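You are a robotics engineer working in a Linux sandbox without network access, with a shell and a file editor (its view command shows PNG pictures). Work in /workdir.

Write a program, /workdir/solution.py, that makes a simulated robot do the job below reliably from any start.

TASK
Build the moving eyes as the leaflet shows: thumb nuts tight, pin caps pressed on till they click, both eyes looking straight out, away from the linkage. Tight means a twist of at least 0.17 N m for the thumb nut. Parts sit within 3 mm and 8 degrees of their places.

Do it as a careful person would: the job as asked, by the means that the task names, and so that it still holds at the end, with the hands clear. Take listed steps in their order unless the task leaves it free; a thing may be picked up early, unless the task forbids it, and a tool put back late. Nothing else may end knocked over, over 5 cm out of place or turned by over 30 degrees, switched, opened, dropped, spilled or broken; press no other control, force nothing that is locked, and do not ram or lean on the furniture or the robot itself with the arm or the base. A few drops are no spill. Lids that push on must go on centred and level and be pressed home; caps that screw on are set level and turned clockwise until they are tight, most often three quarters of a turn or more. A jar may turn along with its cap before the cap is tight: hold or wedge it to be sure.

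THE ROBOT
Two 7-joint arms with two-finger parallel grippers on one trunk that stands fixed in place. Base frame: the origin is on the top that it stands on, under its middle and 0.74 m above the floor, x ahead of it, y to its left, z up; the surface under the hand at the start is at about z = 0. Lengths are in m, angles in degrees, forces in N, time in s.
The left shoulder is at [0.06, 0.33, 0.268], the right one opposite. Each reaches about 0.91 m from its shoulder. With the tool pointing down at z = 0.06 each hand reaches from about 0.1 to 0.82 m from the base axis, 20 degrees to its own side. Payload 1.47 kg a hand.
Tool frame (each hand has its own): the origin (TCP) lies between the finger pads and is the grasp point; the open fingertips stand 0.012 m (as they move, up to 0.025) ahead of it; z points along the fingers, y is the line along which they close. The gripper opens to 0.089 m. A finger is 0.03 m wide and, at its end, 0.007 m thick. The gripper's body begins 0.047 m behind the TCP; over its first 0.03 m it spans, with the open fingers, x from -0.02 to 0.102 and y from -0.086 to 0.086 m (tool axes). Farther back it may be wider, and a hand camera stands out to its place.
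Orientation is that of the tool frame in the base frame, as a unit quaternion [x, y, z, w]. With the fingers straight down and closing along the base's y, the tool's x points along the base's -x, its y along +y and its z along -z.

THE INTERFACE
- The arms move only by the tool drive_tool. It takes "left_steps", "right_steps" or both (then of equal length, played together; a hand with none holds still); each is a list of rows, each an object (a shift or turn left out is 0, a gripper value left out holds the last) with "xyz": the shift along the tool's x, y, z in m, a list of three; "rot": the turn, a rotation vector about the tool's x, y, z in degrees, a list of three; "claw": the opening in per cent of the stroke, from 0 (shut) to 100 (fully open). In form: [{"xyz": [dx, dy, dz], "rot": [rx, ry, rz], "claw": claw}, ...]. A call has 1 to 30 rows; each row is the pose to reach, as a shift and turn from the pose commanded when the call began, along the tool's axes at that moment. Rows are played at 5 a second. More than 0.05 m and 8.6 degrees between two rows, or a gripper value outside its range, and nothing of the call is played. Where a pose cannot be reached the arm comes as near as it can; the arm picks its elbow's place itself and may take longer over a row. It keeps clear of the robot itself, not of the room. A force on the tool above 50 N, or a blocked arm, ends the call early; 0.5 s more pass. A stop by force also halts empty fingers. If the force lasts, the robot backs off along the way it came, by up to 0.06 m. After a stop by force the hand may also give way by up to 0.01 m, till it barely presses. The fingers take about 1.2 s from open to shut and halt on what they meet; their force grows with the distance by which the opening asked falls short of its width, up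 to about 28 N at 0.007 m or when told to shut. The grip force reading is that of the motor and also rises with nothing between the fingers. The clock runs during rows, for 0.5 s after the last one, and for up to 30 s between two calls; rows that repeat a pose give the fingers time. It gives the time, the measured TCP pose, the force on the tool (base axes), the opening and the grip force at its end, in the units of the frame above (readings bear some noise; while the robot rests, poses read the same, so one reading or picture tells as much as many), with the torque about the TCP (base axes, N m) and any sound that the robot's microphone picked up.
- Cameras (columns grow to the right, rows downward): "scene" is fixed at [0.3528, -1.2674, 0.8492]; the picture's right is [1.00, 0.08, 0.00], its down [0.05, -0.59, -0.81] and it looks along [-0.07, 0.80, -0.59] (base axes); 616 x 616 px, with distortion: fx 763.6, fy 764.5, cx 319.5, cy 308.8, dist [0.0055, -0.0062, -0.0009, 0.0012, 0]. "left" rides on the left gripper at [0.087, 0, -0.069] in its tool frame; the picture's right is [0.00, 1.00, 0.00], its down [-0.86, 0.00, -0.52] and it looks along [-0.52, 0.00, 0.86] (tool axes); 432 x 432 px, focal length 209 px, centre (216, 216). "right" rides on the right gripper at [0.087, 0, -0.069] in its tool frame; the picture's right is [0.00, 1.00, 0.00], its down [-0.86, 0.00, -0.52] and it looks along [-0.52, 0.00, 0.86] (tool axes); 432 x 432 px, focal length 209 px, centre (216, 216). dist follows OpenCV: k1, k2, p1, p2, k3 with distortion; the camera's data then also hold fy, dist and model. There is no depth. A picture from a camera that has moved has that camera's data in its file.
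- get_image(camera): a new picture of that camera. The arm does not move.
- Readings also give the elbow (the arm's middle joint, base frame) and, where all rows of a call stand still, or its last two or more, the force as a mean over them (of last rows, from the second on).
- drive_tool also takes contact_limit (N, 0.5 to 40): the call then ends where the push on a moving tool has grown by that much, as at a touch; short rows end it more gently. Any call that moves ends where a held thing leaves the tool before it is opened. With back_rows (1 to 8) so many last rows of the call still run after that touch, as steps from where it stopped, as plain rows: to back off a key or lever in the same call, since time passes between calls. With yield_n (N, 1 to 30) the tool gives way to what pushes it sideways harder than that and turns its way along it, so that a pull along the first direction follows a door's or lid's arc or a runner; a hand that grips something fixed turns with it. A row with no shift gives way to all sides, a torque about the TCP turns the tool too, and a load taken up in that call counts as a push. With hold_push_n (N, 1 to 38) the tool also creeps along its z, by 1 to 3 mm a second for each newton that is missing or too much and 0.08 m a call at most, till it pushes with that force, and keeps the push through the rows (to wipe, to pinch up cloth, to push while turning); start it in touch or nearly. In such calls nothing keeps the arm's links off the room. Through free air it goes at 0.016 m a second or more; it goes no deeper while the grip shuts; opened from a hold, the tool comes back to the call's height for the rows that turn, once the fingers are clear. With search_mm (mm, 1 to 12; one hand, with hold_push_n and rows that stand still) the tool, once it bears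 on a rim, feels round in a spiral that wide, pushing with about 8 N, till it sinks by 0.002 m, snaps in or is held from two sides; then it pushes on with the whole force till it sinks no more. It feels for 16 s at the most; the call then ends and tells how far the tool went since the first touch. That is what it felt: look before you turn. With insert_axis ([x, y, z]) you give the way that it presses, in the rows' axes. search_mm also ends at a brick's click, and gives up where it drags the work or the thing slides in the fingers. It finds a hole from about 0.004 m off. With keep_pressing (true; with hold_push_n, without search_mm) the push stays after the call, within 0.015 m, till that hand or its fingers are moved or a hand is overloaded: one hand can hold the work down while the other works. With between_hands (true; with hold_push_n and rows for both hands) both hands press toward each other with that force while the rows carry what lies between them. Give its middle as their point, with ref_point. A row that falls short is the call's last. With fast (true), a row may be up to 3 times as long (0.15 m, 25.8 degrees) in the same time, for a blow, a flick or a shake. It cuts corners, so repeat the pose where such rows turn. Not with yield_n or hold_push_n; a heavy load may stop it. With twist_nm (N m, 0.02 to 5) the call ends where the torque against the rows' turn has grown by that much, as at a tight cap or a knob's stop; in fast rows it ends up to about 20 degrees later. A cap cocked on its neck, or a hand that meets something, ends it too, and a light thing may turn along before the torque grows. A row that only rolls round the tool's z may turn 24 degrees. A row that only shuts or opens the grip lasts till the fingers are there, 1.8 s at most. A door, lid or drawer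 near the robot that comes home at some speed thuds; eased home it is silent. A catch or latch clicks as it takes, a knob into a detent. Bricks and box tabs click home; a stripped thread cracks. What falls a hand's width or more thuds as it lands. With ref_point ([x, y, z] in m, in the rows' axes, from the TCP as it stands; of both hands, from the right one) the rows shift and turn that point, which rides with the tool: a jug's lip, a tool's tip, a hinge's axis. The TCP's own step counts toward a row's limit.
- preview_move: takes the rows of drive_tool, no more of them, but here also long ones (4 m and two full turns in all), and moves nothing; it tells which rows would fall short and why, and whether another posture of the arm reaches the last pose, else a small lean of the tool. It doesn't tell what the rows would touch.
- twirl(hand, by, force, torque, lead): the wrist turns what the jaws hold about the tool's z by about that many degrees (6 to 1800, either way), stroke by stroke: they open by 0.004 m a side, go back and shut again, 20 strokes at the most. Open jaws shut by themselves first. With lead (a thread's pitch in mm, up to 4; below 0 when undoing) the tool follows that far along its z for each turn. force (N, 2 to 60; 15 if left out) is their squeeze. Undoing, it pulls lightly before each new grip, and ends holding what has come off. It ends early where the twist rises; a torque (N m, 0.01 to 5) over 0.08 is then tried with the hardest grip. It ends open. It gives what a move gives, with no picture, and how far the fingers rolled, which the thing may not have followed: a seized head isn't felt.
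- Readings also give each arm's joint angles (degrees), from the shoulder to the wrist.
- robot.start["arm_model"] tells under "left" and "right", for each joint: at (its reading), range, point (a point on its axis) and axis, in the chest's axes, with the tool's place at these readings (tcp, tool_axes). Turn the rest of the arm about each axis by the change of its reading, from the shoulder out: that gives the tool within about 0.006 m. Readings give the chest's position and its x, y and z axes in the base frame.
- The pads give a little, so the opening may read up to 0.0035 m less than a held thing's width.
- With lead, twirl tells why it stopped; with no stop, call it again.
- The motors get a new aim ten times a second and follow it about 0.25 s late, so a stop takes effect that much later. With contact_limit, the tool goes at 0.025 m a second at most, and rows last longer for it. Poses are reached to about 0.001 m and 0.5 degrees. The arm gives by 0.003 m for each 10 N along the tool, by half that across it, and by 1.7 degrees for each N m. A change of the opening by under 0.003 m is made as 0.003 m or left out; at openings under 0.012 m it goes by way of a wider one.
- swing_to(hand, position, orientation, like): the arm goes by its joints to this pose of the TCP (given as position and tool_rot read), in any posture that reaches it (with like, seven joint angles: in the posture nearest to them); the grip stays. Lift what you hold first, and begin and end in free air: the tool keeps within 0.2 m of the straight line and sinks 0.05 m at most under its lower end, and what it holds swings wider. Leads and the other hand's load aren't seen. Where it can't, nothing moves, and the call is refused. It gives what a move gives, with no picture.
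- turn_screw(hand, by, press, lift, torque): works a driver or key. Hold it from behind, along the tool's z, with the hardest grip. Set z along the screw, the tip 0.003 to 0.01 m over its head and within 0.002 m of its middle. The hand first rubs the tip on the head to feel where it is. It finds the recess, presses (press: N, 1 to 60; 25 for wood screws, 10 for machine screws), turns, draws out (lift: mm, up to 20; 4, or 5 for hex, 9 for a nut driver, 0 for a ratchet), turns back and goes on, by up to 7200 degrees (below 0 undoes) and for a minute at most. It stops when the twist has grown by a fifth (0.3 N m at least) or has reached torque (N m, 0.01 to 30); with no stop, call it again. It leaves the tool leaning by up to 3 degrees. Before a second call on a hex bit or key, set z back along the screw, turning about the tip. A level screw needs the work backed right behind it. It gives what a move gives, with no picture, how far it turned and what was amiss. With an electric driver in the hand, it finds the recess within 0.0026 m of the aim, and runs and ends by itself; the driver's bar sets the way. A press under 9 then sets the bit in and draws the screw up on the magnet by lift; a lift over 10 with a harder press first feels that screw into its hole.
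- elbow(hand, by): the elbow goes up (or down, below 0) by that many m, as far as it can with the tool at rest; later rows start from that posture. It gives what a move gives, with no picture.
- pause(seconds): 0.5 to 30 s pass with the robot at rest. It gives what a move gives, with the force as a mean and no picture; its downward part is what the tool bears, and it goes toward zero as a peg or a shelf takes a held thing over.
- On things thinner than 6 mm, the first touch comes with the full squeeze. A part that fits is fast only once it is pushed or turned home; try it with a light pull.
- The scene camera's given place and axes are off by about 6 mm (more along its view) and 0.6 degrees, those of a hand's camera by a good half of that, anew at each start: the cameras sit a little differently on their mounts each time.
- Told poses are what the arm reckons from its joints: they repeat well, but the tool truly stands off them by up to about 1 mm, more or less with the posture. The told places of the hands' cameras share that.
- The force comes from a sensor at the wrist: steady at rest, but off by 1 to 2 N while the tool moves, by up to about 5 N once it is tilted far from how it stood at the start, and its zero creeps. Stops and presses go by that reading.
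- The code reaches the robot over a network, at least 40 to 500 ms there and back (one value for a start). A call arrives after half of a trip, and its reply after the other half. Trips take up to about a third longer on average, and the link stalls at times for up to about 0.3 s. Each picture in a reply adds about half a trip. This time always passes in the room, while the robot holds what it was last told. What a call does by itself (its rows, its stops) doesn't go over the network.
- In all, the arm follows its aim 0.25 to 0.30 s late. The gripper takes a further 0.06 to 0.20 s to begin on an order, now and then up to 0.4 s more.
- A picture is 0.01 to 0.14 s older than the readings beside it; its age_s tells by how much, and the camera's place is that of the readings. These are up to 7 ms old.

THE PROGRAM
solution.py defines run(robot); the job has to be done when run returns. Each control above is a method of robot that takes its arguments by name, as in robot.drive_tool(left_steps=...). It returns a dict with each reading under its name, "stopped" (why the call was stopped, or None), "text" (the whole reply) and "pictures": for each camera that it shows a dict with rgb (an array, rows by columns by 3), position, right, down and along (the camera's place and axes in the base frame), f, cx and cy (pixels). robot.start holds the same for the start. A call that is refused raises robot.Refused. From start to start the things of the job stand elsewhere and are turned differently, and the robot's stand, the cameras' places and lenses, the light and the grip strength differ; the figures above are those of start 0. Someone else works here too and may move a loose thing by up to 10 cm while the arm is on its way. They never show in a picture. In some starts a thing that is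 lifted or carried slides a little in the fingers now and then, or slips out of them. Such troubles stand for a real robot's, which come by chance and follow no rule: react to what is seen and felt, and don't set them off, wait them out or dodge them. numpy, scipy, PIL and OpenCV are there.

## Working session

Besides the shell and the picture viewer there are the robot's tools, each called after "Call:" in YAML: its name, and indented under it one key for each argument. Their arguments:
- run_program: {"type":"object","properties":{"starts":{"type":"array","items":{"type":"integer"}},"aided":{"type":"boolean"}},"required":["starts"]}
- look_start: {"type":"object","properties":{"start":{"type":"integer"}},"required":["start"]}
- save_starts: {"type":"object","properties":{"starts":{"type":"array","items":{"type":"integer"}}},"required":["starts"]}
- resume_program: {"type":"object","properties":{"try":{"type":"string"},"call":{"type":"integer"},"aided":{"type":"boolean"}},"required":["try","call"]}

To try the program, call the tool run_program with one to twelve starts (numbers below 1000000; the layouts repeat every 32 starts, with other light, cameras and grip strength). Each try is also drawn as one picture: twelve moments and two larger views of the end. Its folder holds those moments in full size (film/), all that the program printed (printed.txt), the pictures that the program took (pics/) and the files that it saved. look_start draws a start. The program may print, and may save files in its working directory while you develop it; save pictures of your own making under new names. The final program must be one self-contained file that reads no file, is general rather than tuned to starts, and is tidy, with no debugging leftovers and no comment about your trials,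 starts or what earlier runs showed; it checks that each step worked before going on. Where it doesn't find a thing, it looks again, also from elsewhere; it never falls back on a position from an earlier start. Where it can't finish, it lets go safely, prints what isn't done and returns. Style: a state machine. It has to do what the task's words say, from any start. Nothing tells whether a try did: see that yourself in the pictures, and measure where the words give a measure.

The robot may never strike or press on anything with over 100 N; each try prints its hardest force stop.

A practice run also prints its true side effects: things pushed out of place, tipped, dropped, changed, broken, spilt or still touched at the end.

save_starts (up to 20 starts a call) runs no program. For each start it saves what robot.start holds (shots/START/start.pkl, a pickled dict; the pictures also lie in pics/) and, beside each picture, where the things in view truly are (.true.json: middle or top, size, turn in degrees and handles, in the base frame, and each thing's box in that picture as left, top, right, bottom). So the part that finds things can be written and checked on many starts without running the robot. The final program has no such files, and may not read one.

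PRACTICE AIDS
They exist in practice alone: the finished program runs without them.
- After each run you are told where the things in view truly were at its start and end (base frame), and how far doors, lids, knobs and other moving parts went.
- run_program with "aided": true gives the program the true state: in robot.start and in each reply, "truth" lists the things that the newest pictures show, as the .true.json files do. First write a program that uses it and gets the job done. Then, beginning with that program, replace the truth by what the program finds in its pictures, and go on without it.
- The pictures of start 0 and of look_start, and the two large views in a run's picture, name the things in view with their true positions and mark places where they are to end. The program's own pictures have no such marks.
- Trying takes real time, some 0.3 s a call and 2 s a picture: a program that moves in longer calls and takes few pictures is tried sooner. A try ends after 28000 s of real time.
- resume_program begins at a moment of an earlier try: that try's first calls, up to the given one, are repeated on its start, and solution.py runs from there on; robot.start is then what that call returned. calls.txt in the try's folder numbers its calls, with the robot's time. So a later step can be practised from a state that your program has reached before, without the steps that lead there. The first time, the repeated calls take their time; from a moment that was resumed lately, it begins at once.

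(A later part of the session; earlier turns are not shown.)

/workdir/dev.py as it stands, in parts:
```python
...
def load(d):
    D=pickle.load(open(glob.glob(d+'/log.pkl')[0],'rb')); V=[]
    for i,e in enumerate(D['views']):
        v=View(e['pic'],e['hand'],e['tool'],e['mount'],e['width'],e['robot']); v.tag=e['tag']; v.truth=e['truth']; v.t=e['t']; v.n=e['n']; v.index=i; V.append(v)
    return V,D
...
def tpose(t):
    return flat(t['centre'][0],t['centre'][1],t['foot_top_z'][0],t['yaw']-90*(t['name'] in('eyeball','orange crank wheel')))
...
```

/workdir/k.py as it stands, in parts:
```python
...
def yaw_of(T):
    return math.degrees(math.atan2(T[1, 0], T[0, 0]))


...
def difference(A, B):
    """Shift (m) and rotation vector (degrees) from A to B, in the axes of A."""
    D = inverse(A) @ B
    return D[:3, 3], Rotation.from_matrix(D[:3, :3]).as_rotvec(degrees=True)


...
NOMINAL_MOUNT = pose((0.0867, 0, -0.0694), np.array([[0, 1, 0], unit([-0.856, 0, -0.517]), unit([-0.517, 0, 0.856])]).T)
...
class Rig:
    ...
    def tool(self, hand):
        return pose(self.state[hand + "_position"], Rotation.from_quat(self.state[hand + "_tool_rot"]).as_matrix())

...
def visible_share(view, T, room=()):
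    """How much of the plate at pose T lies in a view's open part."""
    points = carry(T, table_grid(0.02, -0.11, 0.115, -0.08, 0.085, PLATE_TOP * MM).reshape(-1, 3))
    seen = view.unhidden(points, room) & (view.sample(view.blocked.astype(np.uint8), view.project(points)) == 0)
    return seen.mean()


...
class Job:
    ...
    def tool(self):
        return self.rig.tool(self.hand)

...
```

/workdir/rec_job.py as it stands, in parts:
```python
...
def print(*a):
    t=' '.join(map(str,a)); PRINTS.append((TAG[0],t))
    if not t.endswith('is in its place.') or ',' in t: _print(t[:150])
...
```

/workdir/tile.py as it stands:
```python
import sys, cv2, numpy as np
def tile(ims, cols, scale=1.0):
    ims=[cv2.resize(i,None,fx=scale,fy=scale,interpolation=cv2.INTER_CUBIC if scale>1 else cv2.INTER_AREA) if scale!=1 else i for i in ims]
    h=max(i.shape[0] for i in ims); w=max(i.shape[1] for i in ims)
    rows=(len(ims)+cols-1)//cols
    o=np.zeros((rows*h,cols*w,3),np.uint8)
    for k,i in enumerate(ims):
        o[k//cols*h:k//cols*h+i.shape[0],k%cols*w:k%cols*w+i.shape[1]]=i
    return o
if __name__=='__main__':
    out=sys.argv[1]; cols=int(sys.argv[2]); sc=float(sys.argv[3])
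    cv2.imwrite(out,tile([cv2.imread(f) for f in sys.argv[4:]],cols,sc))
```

View /workdir/tmp/a.png

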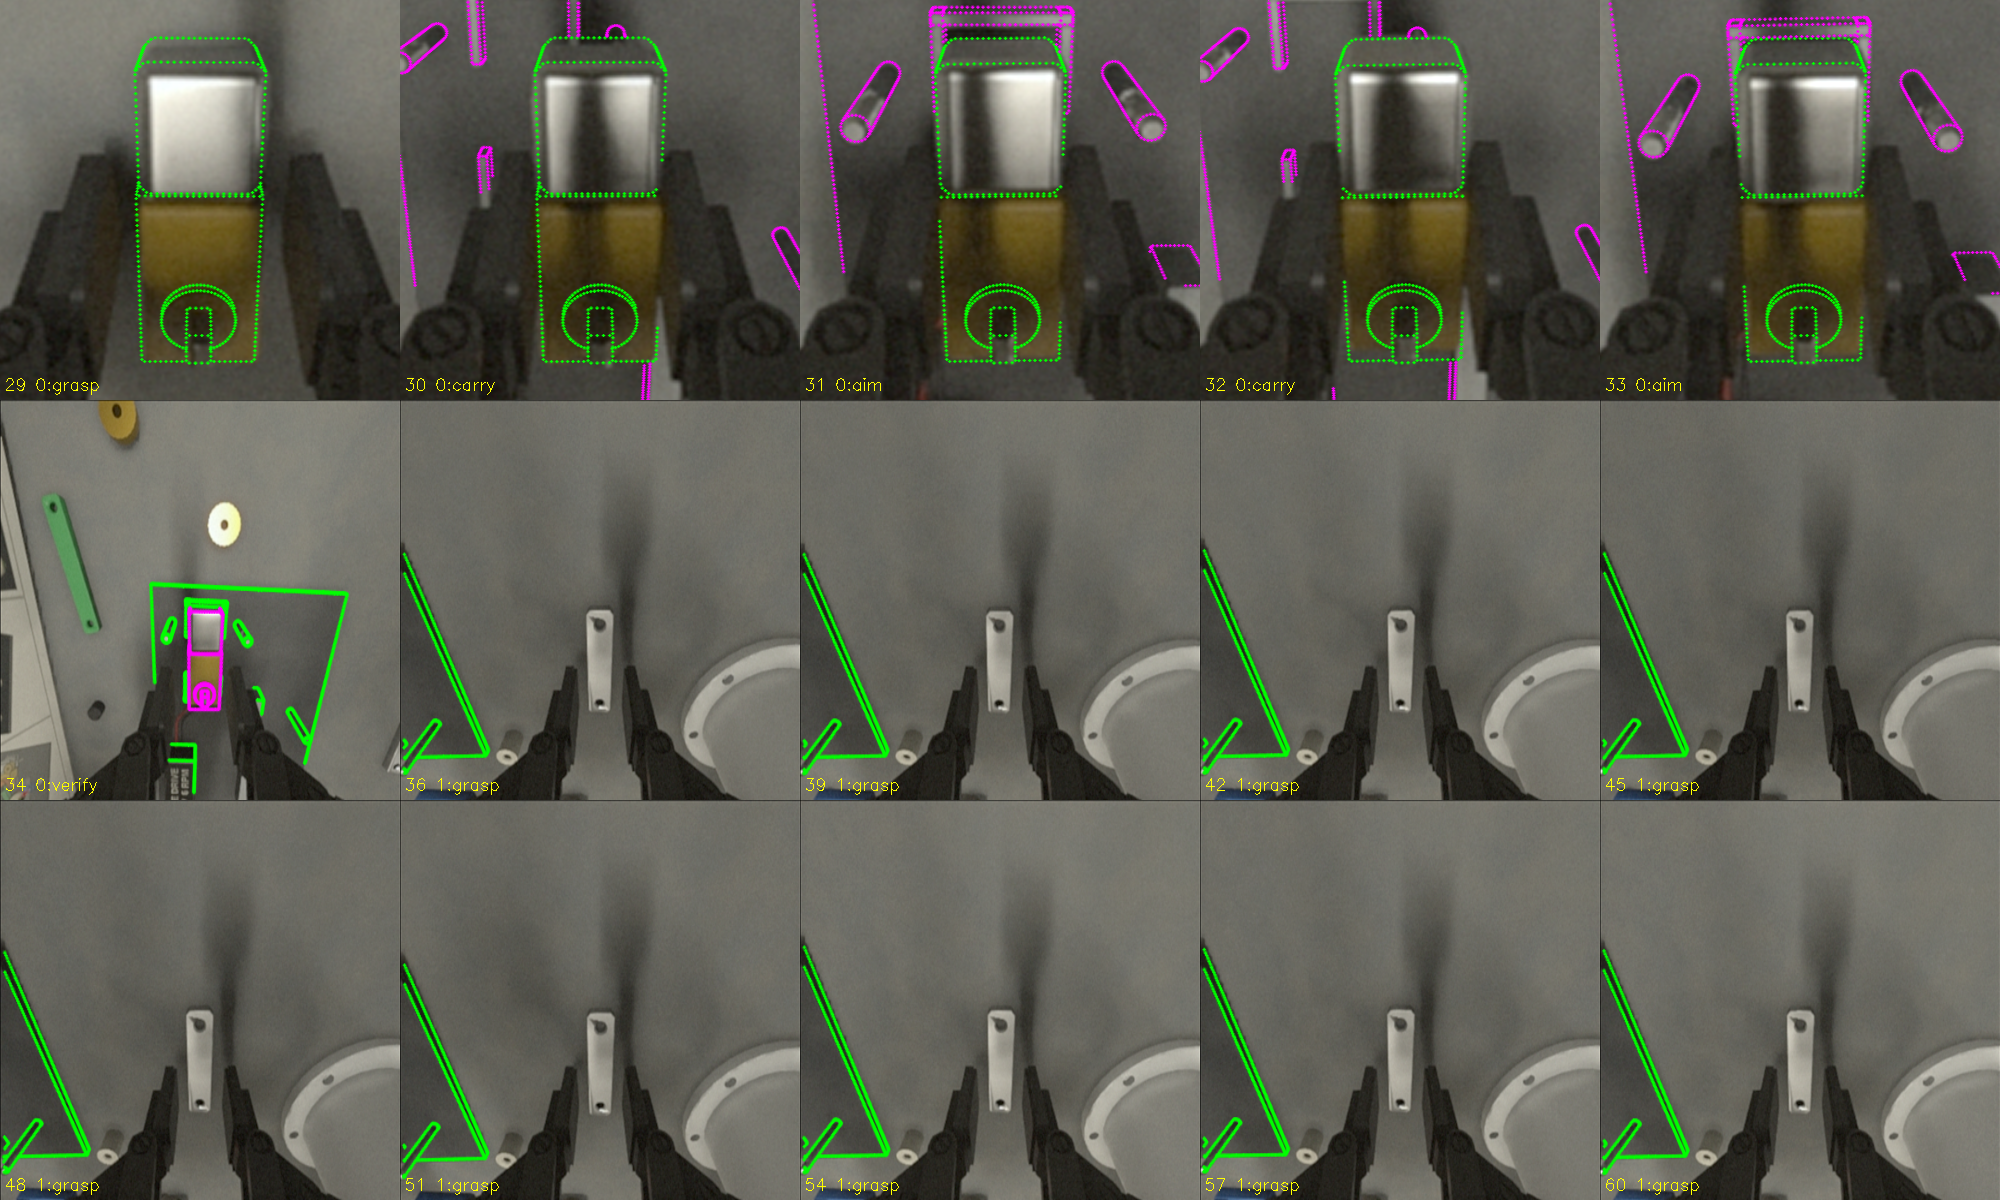

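```bash
cd /workdir && python3 - <<'E'
import pickle
D=pickle.load(open('runs/020_start3/log.pkl','rb'))
for c in D['calls']:
    if c[0] in (109,110,117,118): print(c[3]['text'][:700]); print()
for e in D['views'][29:36]:
    print(e['tag'],[ (t['name'],t['centre'],t['yaw'],t.get('tilt')) for t in e['truth'] if t['name'] in('gear motor',) or 'plate' in t['name']])
E
```

```text
t: 157.1
left_position: [0.4192, -0.1592, 0.0506]
left_tool_rot: [0.918, -0.384, 0.095, 0.039]
left_ft_force: [1.1, -0.3, 0.4]
left_torque: [-0.09, 0.12, -0.01]
left_grip_width: 0.0281
left_gripper_force: 25.6
left_joint angles: [35.8, 34.4, 19.7, 106.1, -24.0, 31.4, 25.3]
left_elbow: [0.217, 0.195, 0.4821]
right_position: [0.3406, -0.2562, 0.5205]
right_tool_rot: [0.991, 0.131, 0.0, 0.001]
right_ft_force: [0.0, -0.3, 0.0]
right_torque: [0.05, 0.01, 0.0]
right_grip_width: 0.0887
right_gripper_force: 0.1
right_joint angles: [-8.4, -24.4, 13.8, 89.3, 6.2, 114.4, -8.1]
right_elbow: [-0.012, -0.307, 0.5559]
left joints allow a turn about the tool's z of: [220.0, -200.0]
chest position: [0.0001, 

t: 174.3
left_position: [0.4209, -0.1611, 0.0466]
left_tool_rot: [0.917, -0.38, 0.115, 0.047]
left_ft_force: [0.0, 1.8, 5.9]
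left_mean force: [0.09, 0.88, 7.28]
left_torque: [0.0, 0.03, 0.0]
left_grip_width: 0.0281
left_gripper_force: 25.6
left_joint angles: [37.1, 34.2, 17.8, 107.9, -25.6, 27.1, 27.3]
left_elbow: [0.2149, 0.193, 0.4818]
right_position: [0.3406, -0.2562, 0.5206]
right_tool_rot: [0.991, 0.131, 0.0, 0.001]
right_ft_force: [-0.5, -0.3, 0.3]
right_mean force: [-0.2, -0.29, 0.18]
right_torque: [0.06, -0.07, 0.0]
right_grip_width: 0.0887
right_gripper_force: 0.0
right_joint angles: [-8.4, -24.4, 13.8, 89.3, 6.2, 114.4, -8.1]
right_elbow: [-0.012, -0.307, 0.5559]
left joints allow 

t: 181.4
left_position: [0.4187, -0.1601, 0.0519]
left_tool_rot: [0.917, -0.385, 0.096, 0.041]
left_ft_force: [0.7, 0.5, 0.4]
left_torque: [-0.02, 0.08, -0.01]
left_grip_width: 0.0281
left_gripper_force: 25.0
left_joint angles: [36.2, 34.1, 19.3, 106.4, -23.3, 30.9, 24.6]
left_elbow: [0.215, 0.1952, 0.4829]
right_position: [0.3406, -0.2562, 0.5205]
right_tool_rot: [0.991, 0.131, 0.0, 0.001]
right_ft_force: [-0.3, -0.3, 0.2]
right_torque: [0.06, -0.04, 0.0]
right_grip_width: 0.0887
right_gripper_force: 0.1
right_joint angles: [-8.4, -24.4, 13.8, 89.3, 6.2, 114.4, -8.1]
right_elbow: [-0.012, -0.307, 0.5559]
left joints allow a turn about the tool's z of: [220.0, -200.0]
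chest position: [0.0001

t: 198.6
left_position: [0.4227, -0.1623, 0.0462]
left_tool_rot: [0.924, -0.369, 0.091, 0.045]
left_ft_force: [0.3, -4.3, 6.4]
left_mean force: [0.18, 0.78, 6.91]
left_torque: [-0.03, 0.08, -0.61]
left_grip_width: 0.0284
left_gripper_force: 25.9
left_joint angles: [36.6, 35.5, 18.7, 105.0, -22.2, 31.1, 25.4]
left_elbow: [0.2189, 0.1908, 0.4782]
right_position: [0.3406, -0.2562, 0.5206]
right_tool_rot: [0.991, 0.131, 0.0, 0.001]
right_ft_force: [-0.3, -0.1, 0.4]
right_mean force: [-0.26, -0.21, 0.19]
right_torque: [0.02, -0.04, 0.0]
right_grip_width: 0.0887
right_gripper_force: 0.0
right_joint angles: [-8.4, -24.4, 13.8, 89.3, 6.2, 114.4, -8.1]
right_elbow: [-0.012, -0.307, 0.5559]
left joint

0:grasp [('eye drive plate', [0.35, -0.144, 0.024], -45.0, 0), ('gear motor', [0.313, -0.365, 0.017], -49.0, 0)]
0:carry [('eye drive plate', [0.35, -0.144, 0.024], -45.0, 0), ('gear motor', [0.401, -0.176, 0.08], -44.0, 0)]
0:aim [('eye drive plate', [0.35, -0.144, 0.024], -45.0, 0), ('gear motor', [0.421, -0.16, 0.038], -45.0, 0)]
0:carry [('eye drive plate', [0.35, -0.145, 0.024], -45.0, 0), ('gear motor', [0.403, -0.18, 0.08], -45.0, 3)]
0:aim [('eye drive plate', [0.35, -0.145, 0.024], -45.0, 0), ('gear motor', [0.421, -0.163, 0.038], -46.0, 3)]
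0:verify [('eye drive plate', [0.35, -0.145, 0.024], -45.0, 0), ('gear motor', [0.424, -0.165, 0.029], -44.0, 6)]
1:approach [('eye drive plate', [0.35, -0.145, 0.024], -45.0, 0), ('gear motor', [0.424, -0.165, 0.029], -44.0, 6)]
```

```bash
cd /workdir && python3 ev.py 020_start3 '^1:' full | head -24; echo; python3 ev.py 020_start7 '^(1|2):' full | cut -c1-170 | head -120
```

```text
1:choose n121-121 v35-35 real0 cpu0 dt0 l turn0 lean0 hold0 st180 sc0.55 [ 0.187 -0.269]  
1:approach n121-125 v35-36 real4 cpu0 dt4 
    123 drive l {'left_steps': 9} [ 0.1879 -0.2685  0.102 ] F [0.7, 0.5, -0.6] w 0.0356  
    124 drive l {'left_steps': 1} [ 0.1879 -0.2685  0.1019] F [0.5, 0.4, -0.3] w 0.0295  
1:grasp n125-129 v36-37 real4 cpu0 dt4 Trouble('the fingers are 8.8 mm apart')
    126 drive l {'left_steps': 4} [ 0.1902 -0.2681  0.0482] F [0.4, 0.4, -0.5] w 0.0295  
    127 drive l {'left_steps': 7, 'contact_limit': 6} [ 0.1901 -0.2682  0.0484] F [0.6, 0.3, -0.2] w 0.0295  
    129 drive l {'left_steps': 1} [ 0.1901 -0.2682  0.0484] F [0.1, 0.3, -0.2] w 0.0088  
1:recover n129-131 v37-38 real3 cpu0 dt2 
    130 drive l {'left_steps': 5} [ 0.1896 -0.2685  0.1302] F [0.4, 0.4, -0.6] w 0.0088  
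1:choose n131-131 v38-38 real0 cpu0 dt0 l turn0 lean0 hold0 st180 sc0.62 [ 0.19  -0.268]  
1:approach n131-134 v38-39 real3 cpu0 dt3 
    132 drive l {'left_steps': 3} [ 0.1906 -0.2678  0.1013] F [0.6, 0.2, -0.5] w 0.0088  
    133 drive l {'left_steps': 1} [ 0.1906 -0.268   0.1022] F [0.4, 0.3, -0.4] w 0.0301  
1:grasp n134-138 v39-40 real4 cpu0 dt4 Trouble('the fingers are 10.1 mm apart')
    135 drive l {'left_steps': 4} [ 0.1905 -0.2689  0.0482] F [0.5, 0.3, -0.7] w 0.0301  
    136 drive l {'left_steps': 7, 'contact_limit': 6} [ 0.1905 -0.2689  0.0481] F [0.3, 0.6, -0.3] w 0.0301  
    138 drive l {'left_steps': 1} [ 0.1905 -0.2689  0.0481] F [0.6, 0.8, -0.7] w 0.0101  
1:recover n138-140 v40-41 real2 cpu0 dt2 
    139 drive l {'left_steps': 5} [ 0.19   -0.2684  0.1304] F [0.5, 0.3, -0.4] w 0.0101  
1:choose n140-140 v41-41 real0 cpu0 dt0 l turn0 lean0 hold0 st180 sc0.62 [ 0.19  -0.268]  
1:approach n140-143 v41-42 real4 cpu0 dt3 
    141 drive l {'left_steps': 3} [ 0.1907 -0.2688  0.1021] F [0.6, 0.3, -0.3] w 0.0101  
    142 drive l {'left_steps': 1} [ 0.1907 -0.2688  0.1021] F [0.5, 0.5, -0.4] w 0.0301  

1:choose n124-124 v35-35 real0 cpu0 dt0 r turn180 lean0 hold0 st0 sc0.92 [ 0.432 -0.299]  
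1:approach n124-128 v35-36 real3 cpu0 dt4 
    126 drive r {'right_steps': 7} [ 0.432  -0.2985  0.1011] F [-0.1, 0.6, -0.4] w 0.0363  
    127 drive r {'right_steps': 1} [ 0.432  -0.2987  0.1011] F [0.0, 0.5, -0.5] w 0.0304  
1:grasp n128-133 v36-37 real6 cpu0 dt7 
    129 drive r {'right_steps': 4} [ 0.4314 -0.2988  0.0474] F [-0.4, 0.3, -0.2] w 0.0304  
    130 drive r {'right_steps': 7, 'contact_limit': 6} [ 0.4323 -0.2982  0.0266] F [-0.3, 0.6, 0.0] w 0.0304  
    132 drive r {'right_steps': 1} [ 0.4323 -0.2982  0.0268] F [-0.2, 0.4, 0.1] w 0.0179  
    133 drive r {'right_steps': 3} [ 0.4322 -0.2992  0.057 ] F [0.0, 0.2, -0.5] w 0.0179  
1:carry n133-135 v37-37 real4 cpu0 dt3 Trouble('the right hand did not get there: stopped in row 10 (right hand): the held thing left the tool; the commanded pose is now 
    135 drive r {'right_steps': 13} [ 0.4306 -0.1728  0.0899] F [0.1, 0.3, -0.1] w 0.0103 stopped in row 10 (right hand): the held thing left the tool; the commanded pose
1:recover n135-137 v37-38 real2 cpu0 dt2 
    136 drive r {'right_steps': 4} [ 0.4303 -0.1735  0.1299] F [-0.2, 0.3, -0.3] w 0.0103  
1:choose n137-137 v38-38 real0 cpu0 dt0 l turn180 lean0 hold0 st0 sc0.96 [ 0.45  -0.193]  
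1:approach n137-145 v38-39 real12 cpu0 dt14 
    139 drive r {'right_steps': 19} [ 0.1417 -0.6333  0.3318] F [-0.3, 0.3, -0.5] w 0.0103  
    140 drive r {'right_steps': 5} [ 0.0606 -0.6202  0.3601] F [-0.3, 0.4, -0.2] w 0.0103  
    141 elbow r {'by': 0.25} [ 0.0609 -0.6202  0.3602] F [0.3, 0.5, -0.4] w 0.0103  
    143 drive l {'left_steps': 17} [ 0.4498 -0.1937  0.1015] F [-0.4, 0.4, 0.3] w 0.0888  
    144 drive l {'left_steps': 1} [ 0.4498 -0.1935  0.1014] F [-0.5, 0.4, 0.3] w 0.0304  
1:grasp n145-150 v39-40 real7 cpu0 dt7 
    146 drive l {'left_steps': 4} [ 0.4504 -0.1928  0.0475] F [-0.2, 0.1, 0.2] w 0.0304  
    147 drive l {'left_steps': 7, 'contact_limit': 6} [ 0.4497 -0.1922  0.027 ] F [-0.1, 0.0, 0.0] w 0.0304  
    149 drive l {'left_steps': 1} [ 0.4497 -0.1921  0.027 ] F [-0.2, 0.1, 0.1] w 0.0179  
    150 drive l {'left_steps': 3} [ 0.4499 -0.1923  0.057 ] F [-0.1, 0.0, -0.2] w 0.0179  
1:carry n150-153 v40-41 real3 cpu0 dt2 
    152 drive l {'left_steps': 5} [ 0.4191 -0.1612  0.0901] F [-0.2, -0.2, -0.1] w 0.0179  
1:aim n153-156 v41-42 real4 cpu0 dt3 
    154 drive l {'left_steps': 4} [ 0.4017 -0.1426  0.079 ] F [-0.1, 0.0, 0.0] w 0.0179  
    156 drive l {'left_steps': 3} [ 0.4017 -0.1422  0.0755] F [-0.1, 0.3, 0.1] w 0.0179  
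1:insert n156-157 v42-42 real3 cpu0 dt2 
    157 drive l {'left_steps': 7, 'contact_limit': 5} [ 0.4021 -0.1427  0.0578] F [-0.2, 0.3, 0.7] w 0.0179 stopped in row 7 (left hand): the force on the tool changed by
1:release n157-159 v42-42 real2 cpu0 dt2 
    158 drive l {'left_steps': 1} [ 0.4021 -0.1427  0.0577] F [-0.1, 0.1, 0.4] w 0.026  
    159 drive l {'left_steps': 4} [ 0.4023 -0.1425  0.1076] F [-0.1, 0.2, 0.0] w 0.026  
1:verify n159-160 v42-43 real1 cpu0 dt0 
2:choose n160-160 v43-43 real1 cpu1 dt0 r turn195 lean0 hold0 st195 sc0.97 [ 0.588 -0.223]  
2:approach n160-167 v43-44 real11 cpu0 dt14 
    162 drive l {'left_steps': 14} [0.3106 0.185  0.3592] F [-0.2, 0.1, 0.0] w 0.026  
    164 drive r {'right_steps': 19} [ 0.4883 -0.5229  0.2329] F [0.1, 0.2, -0.4] w 0.0103  
    165 drive r {'right_steps': 13} [ 0.5881 -0.2221  0.1057] F [-0.2, 0.1, -0.3] w 0.0103  
    166 drive r {'right_steps': 1} [ 0.5881 -0.2223  0.1057] F [-0.1, 0.3, -0.4] w 0.0363  
2:grasp n167-172 v44-45 real8 cpu0 dt7 
    168 drive r {'right_steps': 4} [ 0.588  -0.2233  0.0554] F [-0.2, 0.2, -0.1] w 0.0363  
    169 drive r {'right_steps': 8, 'contact_limit': 6} [ 0.5881 -0.2229  0.0287] F [0.1, 0.2, -0.4] w 0.0363  
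    171 drive r {'right_steps': 1} [ 0.5879 -0.2229  0.0285] F [0.2, 0.3, -0.4] w 0.0248  
    172 drive r {'right_steps': 3} [ 0.5879 -0.2235  0.0587] F [-0.2, 0.2, -0.6] w 0.0248  
2:carry n172-175 v45-46 real5 cpu0 dt3 
    174 drive r {'right_steps': 11} [ 0.386  -0.136   0.0919] F [0.3, 0.2, -0.9] w 0.0248  
2:aim n175-178 v46-47 real4 cpu0 dt3 
    176 drive r {'right_steps': 4} [ 0.3773 -0.1642  0.0809] F [0.1, 0.2, -0.7] w 0.0248  
    178 drive r {'right_steps': 3} [ 0.3778 -0.1616  0.0787] F [-0.1, 0.1, -0.8] w 0.0248  
2:insert n178-180 v47-47 real22 cpu0 dt12 
    179 drive r {'right_steps': 4, 'contact_limit': 5} [ 0.3778 -0.1613  0.0756] F [0.1, 0.2, 0.2] w 0.0244 stopped in row 3 (right hand): the force on the tool changed b
    180 drive r {'right_steps': 5, 'hold_push_n': 8, 'search_mm': 3} [ 0.3808 -0.1637  0.0729] F [0.6, 0.6, -0.1] w 0.0244 stopped in row 5 (right hand): it sank and bear
2:run_down n180-183 v47-48 real15 cpu0 dt10 Trouble('the nut is not on its stud')
    181 twirl r {'by': 150, 'lead': 1.0, 'torque': 0.25} [ 0.3805 -0.1636  0.0725] F [0.2, 0.6, -0.4] w 0.0375  
    182 drive r {'right_steps': 7} [ 0.3807 -0.1637  0.0724] F [0.4, 0.3, -0.2] w 0.0375  
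2:recover n183-185 v48-49 real2 cpu0 dt2 
    184 drive r {'right_steps': 4} [ 0.3806 -0.1635  0.1301] F [0.0, 0.3, -0.4] w 0.0375  
2:choose n185-185 v49-49 real1 cpu1 dt0 r turn225 lean0 hold0 st165 sc0.98 [ 0.535 -0.298]  
2:approach n185-189 v49-50 real5 cpu0 dt5 
    187 drive r {'right_steps': 8} [ 0.5345 -0.2981  0.1038] F [0.0, 0.3, -0.3] w 0.0375  
    188 drive r {'right_steps': 1} [ 0.5344 -0.2979  0.1039] F [0.0, 0.3, -0.3] w 0.0375  
2:grasp n189-194 v50-51 real7 cpu0 dt8 
    190 drive r {'right_steps': 4} [ 0.536  -0.2963  0.0552] F [0.2, 0.3, -0.3] w 0.0375  
    191 drive r {'right_steps': 8, 'contact_limit': 6} [ 0.5358 -0.2965  0.0296] F [0.4, 0.3, -0.4] w 0.0375  
    193 drive r {'right_steps': 1} [ 0.5358 -0.2964  0.0294] F [0.2, 0.5, -0.1] w 0.0239  
    194 drive r {'right_steps': 3} [ 0.5359 -0.2967  0.059 ] F [0.3, 0.4, -1.0] w 0.0239  
2:carry n194-197 v51-52 real5 cpu0 dt3 
    196 drive r {'right_steps': 10} [ 0.3848 -0.1368  0.0955] F [-0.1, 0.2, -0.5] w 0.0239  
2:aim n197-199 v52-53 real4 cpu1 dt2 Trouble('the plate is not where it was')
    198 drive r {'right_steps': 4} [ 0.378  -0.1606  0.0856] F [-1.3, 3.6, 5.4] w 0.0239  
2:recover n199-200 v53-53 real3 cpu0 dt2 
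    200 drive r {'right_steps': 3} [ 0.3773 -0.1622  0.0896] F [0.0, 0.6, -0.7] w 0.0239  
2:set_down n200-206 v53-54 real15 cpu0 dt11 
    202 drive r {'right_steps': 19} [ 0.4628 -0.2475  0.0689] F [0.0, 0.7, -0.4] w 0.0239  
    203 drive r {'right_steps': 12, 'contact_limit': 4} [ 0.4624 -0.2469  0.028 ] F [0.3, 0.0, 1.0] w 0.0239  
    204 drive r {'right_steps': 1} [ 0.4624 -0.247   0.0271] F [0.1, 0.3, -0.4] w 0.0363  
    205 drive r {'right_steps': 4} [ 0.4628 -0.2466  0.1026] F [-0.1, 0.4, -0.2] w 0.0363  
2:choose n206-206 v54-54 real2 cpu2 dt0 l turn255 lean0 hold0 st45 sc0.98 [ 0.46 -0.25]  
2:approach n206-214 v54-55 real12 cpu1 dt15 
    208 drive r {'right_steps': 19} [ 0.0876 -0.6186  0.3608] F [0.2, 0.2, -0.7] w 0.0363  
    209 drive r {'right_steps': 3} [ 0.0602 -0.6195  0.3605] F [0.2, 0.5, -0.4] w 0.0363  
    210 elbow r {'by': 0.25} [ 0.0609 -0.6195  0.3605] F [0.4, 0.5, -0.4] w 0.0363  
    212 drive l {'left_steps': 18} [ 0.4603 -0.2502  0.1047] F [0.1, 0.1, 0.2] w 0.026  
    213 drive l {'left_steps': 1} [ 0.4603 -0.25    0.1044] F [-0.1, 0.1, 0.1] w 0.0373  
2:grasp n214-219 v55-56 real7 cpu0 dt8 
    215 drive l {'left_steps': 4} [ 0.4635 -0.2465  0.055 ] F [-0.3, 0.1, 0.3] w 0.0373  
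    216 drive l {'left_steps': 8, 'contact_limit': 6} [ 0.4639 -0.2468  0.0294] F [-0.4, 0.2, 0.0] w 0.0373  
    218 drive l {'left_steps': 1} [ 0.4638 -0.2468  0.0295] F [-0.4, 0.1, 0.0] w 0.0239  
    219 drive l {'left_steps': 3} [ 0.4636 -0.2471  0.0596] F [-0.1, 0.0, -0.6] w 0.0239  
2:carry n219-222 v56-57 real3 cpu0 dt2 
    221 drive l {'left_steps': 5} [ 0.4048 -0.1694  0.0937] F [-0.5, 0.0, -0.4] w 0.0239  
2:aim n222-225 v57-58 real6 cpu0 dt3 
    223 drive l {'left_steps': 4} [ 0.3828 -0.1635  0.0865] F [-0.7, 0.9, 7.1] w 0.0239  
    225 drive l {'left_steps': 3} [ 0.3832 -0.1635  0.0862] F [-2.6, 4.7, 16.9] w 0.0239  
2:insert n225-228 v58-58 real37 cpu0 dt20 
    226 drive l {'left_steps': 5, 'contact_limit': 5} [ 0.3821 -0.1634  0.0834] F [-0.6, 0.5, 0.2] w 0.0239 stopped in row 3 (left hand): the force on the tool changed by
    227 drive l {'left_steps': 5, 'hold_push_n': 8, 'search_mm': 3} [ 0.3824 -0.1615  0.0831] F [-2.0, 1.1, 8.5] w 0.0239  
    228 drive l {'left_steps': 3} [ 0.3815 -0.1607  0.0877] F [-0.4, 0.3, -0.7] w 0.0239  
2:carry n228-230 v58-59 real2 cpu0 dt1 
    229 drive l {'left_steps': 3} [ 0.4073 -0.1685  0.0935] F [-0.5, 0.1, -0.8] w 0.0239  
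2:aim n230-233 v59-60 real5 cpu0 dt3 
    231 drive l {'left_steps': 4} [ 0.384  -0.1603  0.0838] F [1.7, 0.0, 3.4] w 0.0239  
    233 drive l {'left_steps': 3} [ 0.384  -0.1604  0.0836] F [2.0, 2.5, 10.4] w 0.0239  
2:insert n233-236 v60-60 real32 cpu0 dt20 
    234 drive l {'left_steps': 5, 'contact_limit': 5} [ 0.3826 -0.1599  0.0833] F [-1.0, 0.0, 0.3] w 0.0239 stopped in row 2 (left hand): the force on the tool changed by
    235 drive l {'left_steps': 5, 'hold_push_n': 8, 'search_mm': 3} [ 0.381  -0.1604  0.0839] F [2.5, -0.7, 5.5] w 0.0239  
    236 drive l {'left_steps': 3} [ 0.3803 -0.1588  0.0888] F [-0.1, 0.0, -0.5] w 0.0239  
2:carry n236-238 v60-61 real2 cpu0 dt1 
    237 drive l {'left_steps': 3} [ 0.4072 -0.1662  0.0922] F [-0.5, -0.2, -0.3] w 0.0239  
2:aim n238-241 v61-62 real5 cpu0 dt3 
    239 drive l {'left_steps': 4} [ 0.384  -0.1604  0.0839] F [1.0, 0.2, 3.8] w 0.0239  
    241 drive l {'left_steps': 3} [ 0.3836 -0.161   0.0836] F [0.6, 3.0, 11.1] w 0.0239  
2:insert n241-244 v62-62 real37 cpu0 dt20 Trouble('the thumb nut does not go down')
    242 drive l {'left_steps': 5, 'contact_limit': 5} [ 0.3821 -0.1617  0.0835] F [-0.1, 0.3, 0.0] w 0.0239 stopped in row 3 (left hand): the force on the tool changed by
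    243 drive l {'left_steps': 5, 'hold_push_n': 8, 'search_mm': 3} [ 0.3817 -0.1608  0.0834] F [1.1, -2.5, 6.2] w 0.0239  
    244 drive l {'left_steps': 3} [ 0.3806 -0.1579  0.088 ] F [-0.5, 0.2, -0.7] w 0.0239  
2:recover n244-245 v62-62 real2 cpu0 dt1 Exception ignored on flushing sys.stdout:
BrokenPipeError: [Errno 32] Broken pipe
```

```bash
cd /workdir && python3 - <<'E'
import pickle
D=pickle.load(open('runs/020_start3/log.pkl','rb'))
for c in D['calls']:
    if c[0] in (126,127): print(c[2]); t=c[3]['text']; print(t[:330], '...', t[-600:]); print()
E
python3 err.py 020_start7 '^(1:(verify)|2:(grasp|carry|aim|run_down|recover))' strap | head -9
```

```text
{'left_steps': [{'xyz': [0.0006106939909866216, -0.0009455365910134017, 0.02747307692307692], 'rot': [0.0, 0.0, -0.3557580744733714]}, {'xyz': [0.0012213879819731877, -0.0018910731820268173, 0.05494615384615385], 'rot': [0.0, 0.0, -0.7115161489467393]}, {'xyz': [0.0012213879819731877, -0.0018910731820268173, 0.05494615384615385], 'rot': [0.0, 0.0, -0.7115161489467393]}, {'xyz': [0.0012213879819731877, -0.0018910731820268173, 0.05494615384615385], 'rot': [0.0, 0.0, -0.7115161489467393]}]}
t: 208.0
left_position: [0.1902, -0.2681, 0.0482]
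left_tool_rot: [0.92, -0.393, 0.0, 0.001]
left_ft_force: [0.4, 0.4, -0.5]
left_mean force: [0.49, 0.26, -0.72]
left_torque: [-0.07, 0.06, 0.02]
left_grip_width: 0.0295
left_gripper_force: 0.2
left_joint angles: [59.0, 42.0, 23.4, 91.1, -20.0, 50.9, 43.4]
left_elbow: [0.1619, 0.12 ... t angles: [59.0, 42.0, 23.4, 91.1, -20.0, 50.9, 43.4]
left_elbow: [0.1619, 0.1201, 0.453]
right_position: [0.3406, -0.2562, 0.5205]
right_tool_rot: [0.991, 0.131, 0.0, 0.001]
right_ft_force: [-0.5, -0.2, 0.4]
right_mean force: [-0.32, -0.06, 0.26]
right_torque: [0.04, -0.07, 0.0]
right_grip_width: 0.0887
right_gripper_force: 0.0
right_joint angles: [-8.4, -24.4, 13.8, 89.3, 6.2, 114.4, -8.1]
right_elbow: [-0.012, -0.307, 0.5559]
left joints allow a turn about the tool's z of: [0.0, -140.0]
chest position: [0.0001, -0.0001, 0.2679]
chest axes: [[1.0, 0.0, 0.0], [0.0, 1.0, 0.0], [0.0, 0.0, 1.0]]

{'left_steps': [{'xyz': [-1.244307188408289e-05, 3.7366117192280668e-06, 0.0035410298146487454], 'rot': [0.01755902258868468, -0.0074918189533130465, -0.008222440305070418]}, {'xyz': [-2.488614376811027e-05, 7.4732234384630725e-06, 0.007082059629297505], 'rot': [0.03511804517736937, -0.014983637906626115, -0.01644488061014164]}, {'xyz': [-3.732921565219316e-05, 1.1209835157656445e-05, 0.010623089443946257], 'rot': [0.052677067766054006, -0.022475456859939145, -0.024667320915213]}, {'xyz': [-4.977228753627605e-05, 1.4946446876912267e-05, 0.01416411925859501], 'rot': [0.0702360903547387, -0.029967275813252193, -0.03288976122028618]}, {'xyz': [-6.221535942035894e-05, 1.8683058596140334e-05, 0.01770514907324377], 'rot': [0.08779511294342338, -0.03745909476656525, -0.04111220152535523]}, {'xyz': [-7.465843130438632e-05, 2.241967031537534e-05, 0.02124617888789252], 'rot': [0.10535413553210804, -0.044950913719878305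, -0.049334641830423784]}, {'xyz': [-7.465843130438632e-05, 2.241967031537534e-05, 0.02124617888789252], 'rot': [0.10535413553210804, -0.044950913719878305, -0.049334641830423784]}], 'contact_limit': 6}
t: 208.8
left_position: [0.1901, -0.2682, 0.0484]
left_tool_rot: [0.92, -0.393, 0.0, 0.001]
left_ft_force: [0.6, 0.3, -0.2]
left_torque: [-0.06, 0.08, 0.01]
left_grip_width: 0.0295
left_gripper_force: 0.1
left_joint angles: [59.0, 42.0, 23.4, 91.1, -20.0, 50.9, 43.3]
left_elbow: [0.1619, 0.121, 0.4541]
left hand out of reach, ap ...  of reach, approached as far as the arm can: row 1 (row 1: the arm would meet the robot's body; short by 0.004 m and 0.0 degrees)
right_position: [0.3406, -0.2562, 0.5205]
right_tool_rot: [0.991, 0.131, 0.0, 0.001]
right_ft_force: [-0.2, 0.0, 0.2]
right_torque: [0.01, -0.03, 0.0]
right_grip_width: 0.0887
right_gripper_force: 0.0
right_joint angles: [-8.4, -24.4, 13.8, 89.3, 6.2, 114.4, -8.1]
right_elbow: [-0.012, -0.307, 0.5559]
left joints allow a turn about the tool's z of: [0.0, -140.0]
chest position: [0.0001, -0.0001, 0.2679]
chest axes: [[1.0, 0.0, 0.0], [0.0, 1.0, 0.0], [0.0, 0.0, 1.0]]

42 1:verify l plate [1.5 0.8 0.7] 0.1 tilt0.13 | strap [1.1 0.6 0.8] -0.0
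44 2:grasp r plate [1.5 0.8 0.7] 0.1 tilt0.13 | held [ 2.5 -1.1  0.2] -5.8 inhand [-1.9  0.  28.5] | strap [1.1 0.6 0.8] -0.0
45 2:carry r plate [ 0.1 -0.5  1.3] -0.5 tilt0.03 | held [ 3.1 -0.9  0.6] -5.7 inhand [-2.4 -0.1 28.3] | strap [-0.8 -1.8  1.3] -0.7
46 2:aim r plate [0.2 0.2 1.3] 0.5 tilt0.09 | held [ 2.4 -0.9  0.8] -5.5 inhand [-2.4 -0.1 28.1] | strap [-0.1  0.5  1.5] 0.4
47 2:run_down r plate [0.1 0.2 1.3] 0.7 tilt0.10 | strap [-0.   0.8  1.5] 0.5
48 2:recover r plate [-0.8  0.6  2.3] 0.1 tilt0.05 | strap [-1.2  0.3  2.3] -0.0
50 2:grasp r plate [-0.8  0.6  2.3] 0.1 tilt0.05 | held [ 2.1 -1.7  0.2] 1.2 inhand [-1.6  0.  29.4] | strap [-1.2  0.3  2.3] -0.0
51 2:carry r plate [-0.7  0.1  1.8] 0.2 tilt0.09 | held [ 3.7 -0.8 -0.6] -0.2 inhand [-3.1 -0.4 29.1] | strap [-1.1  0.   1.8] 0.1
52 2:aim r plate [-0.7  0.1  1.8] 0.2 tilt0.09 | held [ 0.7  1.7 12.7] 0.4 inhand [-3.6  0.1 28.9] | strap [-1.1  0.   1.8] 0.1
```

View /workdir/tmp/a.png

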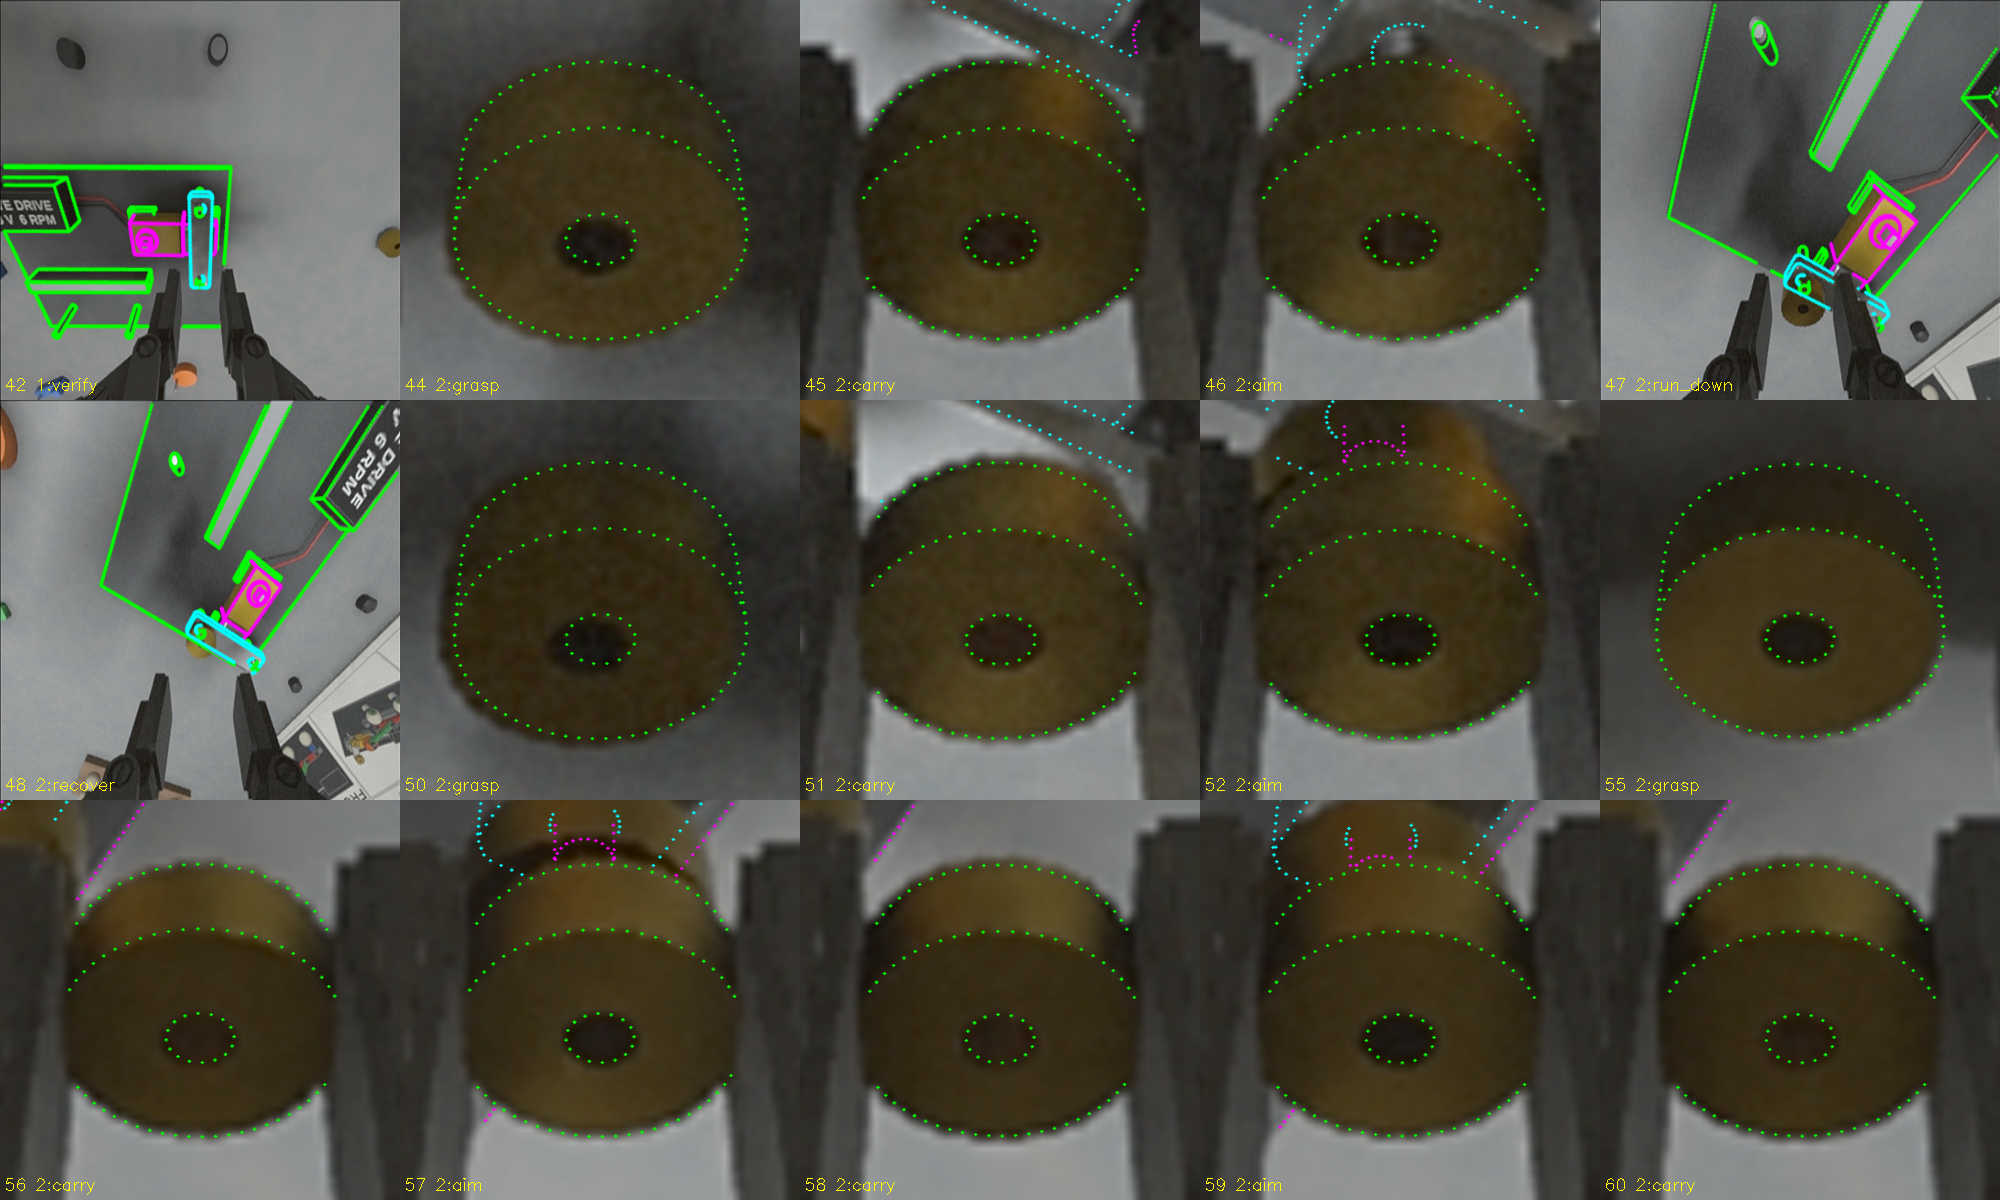

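```bash
cd /workdir && python3 - <<'E'
from dev import *
for r in ('020_start7','020_start3','020_start18','020_start21'):
    V,D=load('runs/'+r)
    m=D['events'][-1]['snap']['mounts']
    print(r,{h:(difference(NOMINAL_MOUNT,m[h])[0]*1000,difference(NOMINAL_MOUNT,m[h])[1]) for h in m})
    P=[tpose(t) for v in V for t in v.truth or [] if 'plate' in t['name']][0]
    for v in V:
        if 'calibrate' in v.tag: print('  ',v.index,v.hand,v.tool[:3,3],round(yaw_of(v.tool)),round(visible_share(v,P),2))
E
```

```text
020_start7 {'left': (array([-0.28 , -2.022, -6.44 ]), array([-0.168, -0.01 ,  0.245])), 'right': (array([-2.149,  1.937,  6.009]), array([0.568, 0.426, 0.246]))}
   6 left [ 0.311 -0.138  0.24 ] 76 1.0
   7 left [ 0.29  -0.101  0.14 ] -15 0.96
   8 left [ 0.325 -0.08   0.209] -104 1.0
   9 left [ 0.348 -0.116  0.13 ] 166 0.94
   10 right [ 0.345 -0.111  0.241] 176 0.99
   11 right [ 0.313 -0.139  0.14 ] 86 0.97
   12 right [ 0.285 -0.106  0.21 ] -4 0.99
   13 right [ 0.318 -0.079  0.129] -94 0.96
   16 right [ 0.342 -0.112  0.24 ] 176 1.0
   17 right [ 0.31 -0.14  0.14] 86 0.97
   18 right [ 0.282 -0.108  0.21 ] -4 0.99
   19 right [ 0.314 -0.081  0.13 ] -93 0.97
020_start3 {'left': (array([-0.949,  0.59 , -6.499]), array([ 0.057,  0.54 , -0.309])), 'right': (array([ 0.99 ,  1.616, -6.077]), array([-0.314, -0.528, -0.033]))}
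   6 left [ 0.347 -0.175  0.24 ] 77 1.0
   7 left [ 0.324 -0.138  0.14 ] -13 0.96
   8 left [ 0.361 -0.116  0.21 ] -103 1.0
   9 left [ 0.382 -0.151  0.13 ] 167 0.94
   10 right [ 0.356 -0.116  0.239] -103 1.0
   11 right [ 0.32  -0.137  0.14 ] -12 0.95
   12 right [ 0.345 -0.174  0.21 ] 78 1.0
   13 right [ 0.379 -0.151  0.13 ] 167 0.95
   16 right [ 0.383 -0.15   0.238] 167 0.99
   17 right [ 0.346 -0.172  0.14 ] 77 0.97
   18 right [ 0.323 -0.137  0.21 ] -12 0.99
   19 right [ 0.359 -0.114  0.13 ] -102 0.96
020_start18 {'left': (array([-0.393,  3.689, -4.576]), array([-0.07 , -0.603, -0.163])), 'right': (array([-1.671, -1.059, -6.393]), array([-0.499, -0.142, -0.364]))}
   6 left [ 0.342 -0.169  0.239] 76 1.0
   7 left [ 0.319 -0.132  0.14 ] -13 0.95
   8 left [ 0.356 -0.11   0.21 ] -103 0.99
   9 left [ 0.377 -0.147  0.13 ] 167 0.96
   10 right [ 0.356 -0.116  0.24 ] -102 1.0
   11 right [ 0.321 -0.138  0.14 ] -12 0.95
   12 right [ 0.343 -0.174  0.21 ] 78 0.99
   13 right [ 0.379 -0.15   0.13 ] 168 0.95
020_start21 {'left': (array([ 5.514,  0.821, -3.069]), array([-0.52 , -0.095,  0.095])), 'right': (array([-0.395, -0.5  ,  0.179]), array([-0.187, -0.229,  0.245]))}
   6 left [ 0.327 -0.173  0.24 ] 75 1.0
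   7 left [ 0.307 -0.136  0.14 ] -15 0.95
   8 left [ 0.343 -0.115  0.209] -105 1.0
   9 left [ 0.365 -0.152  0.131] 165 0.95
   10 right [ 0.344 -0.111  0.24 ] -101 1.0
   11 right [ 0.308 -0.135  0.14 ] -10 0.95
   12 right [ 0.333 -0.169  0.21 ] 79 0.99
   13 right [ 0.368 -0.145  0.131] 169 0.95
```

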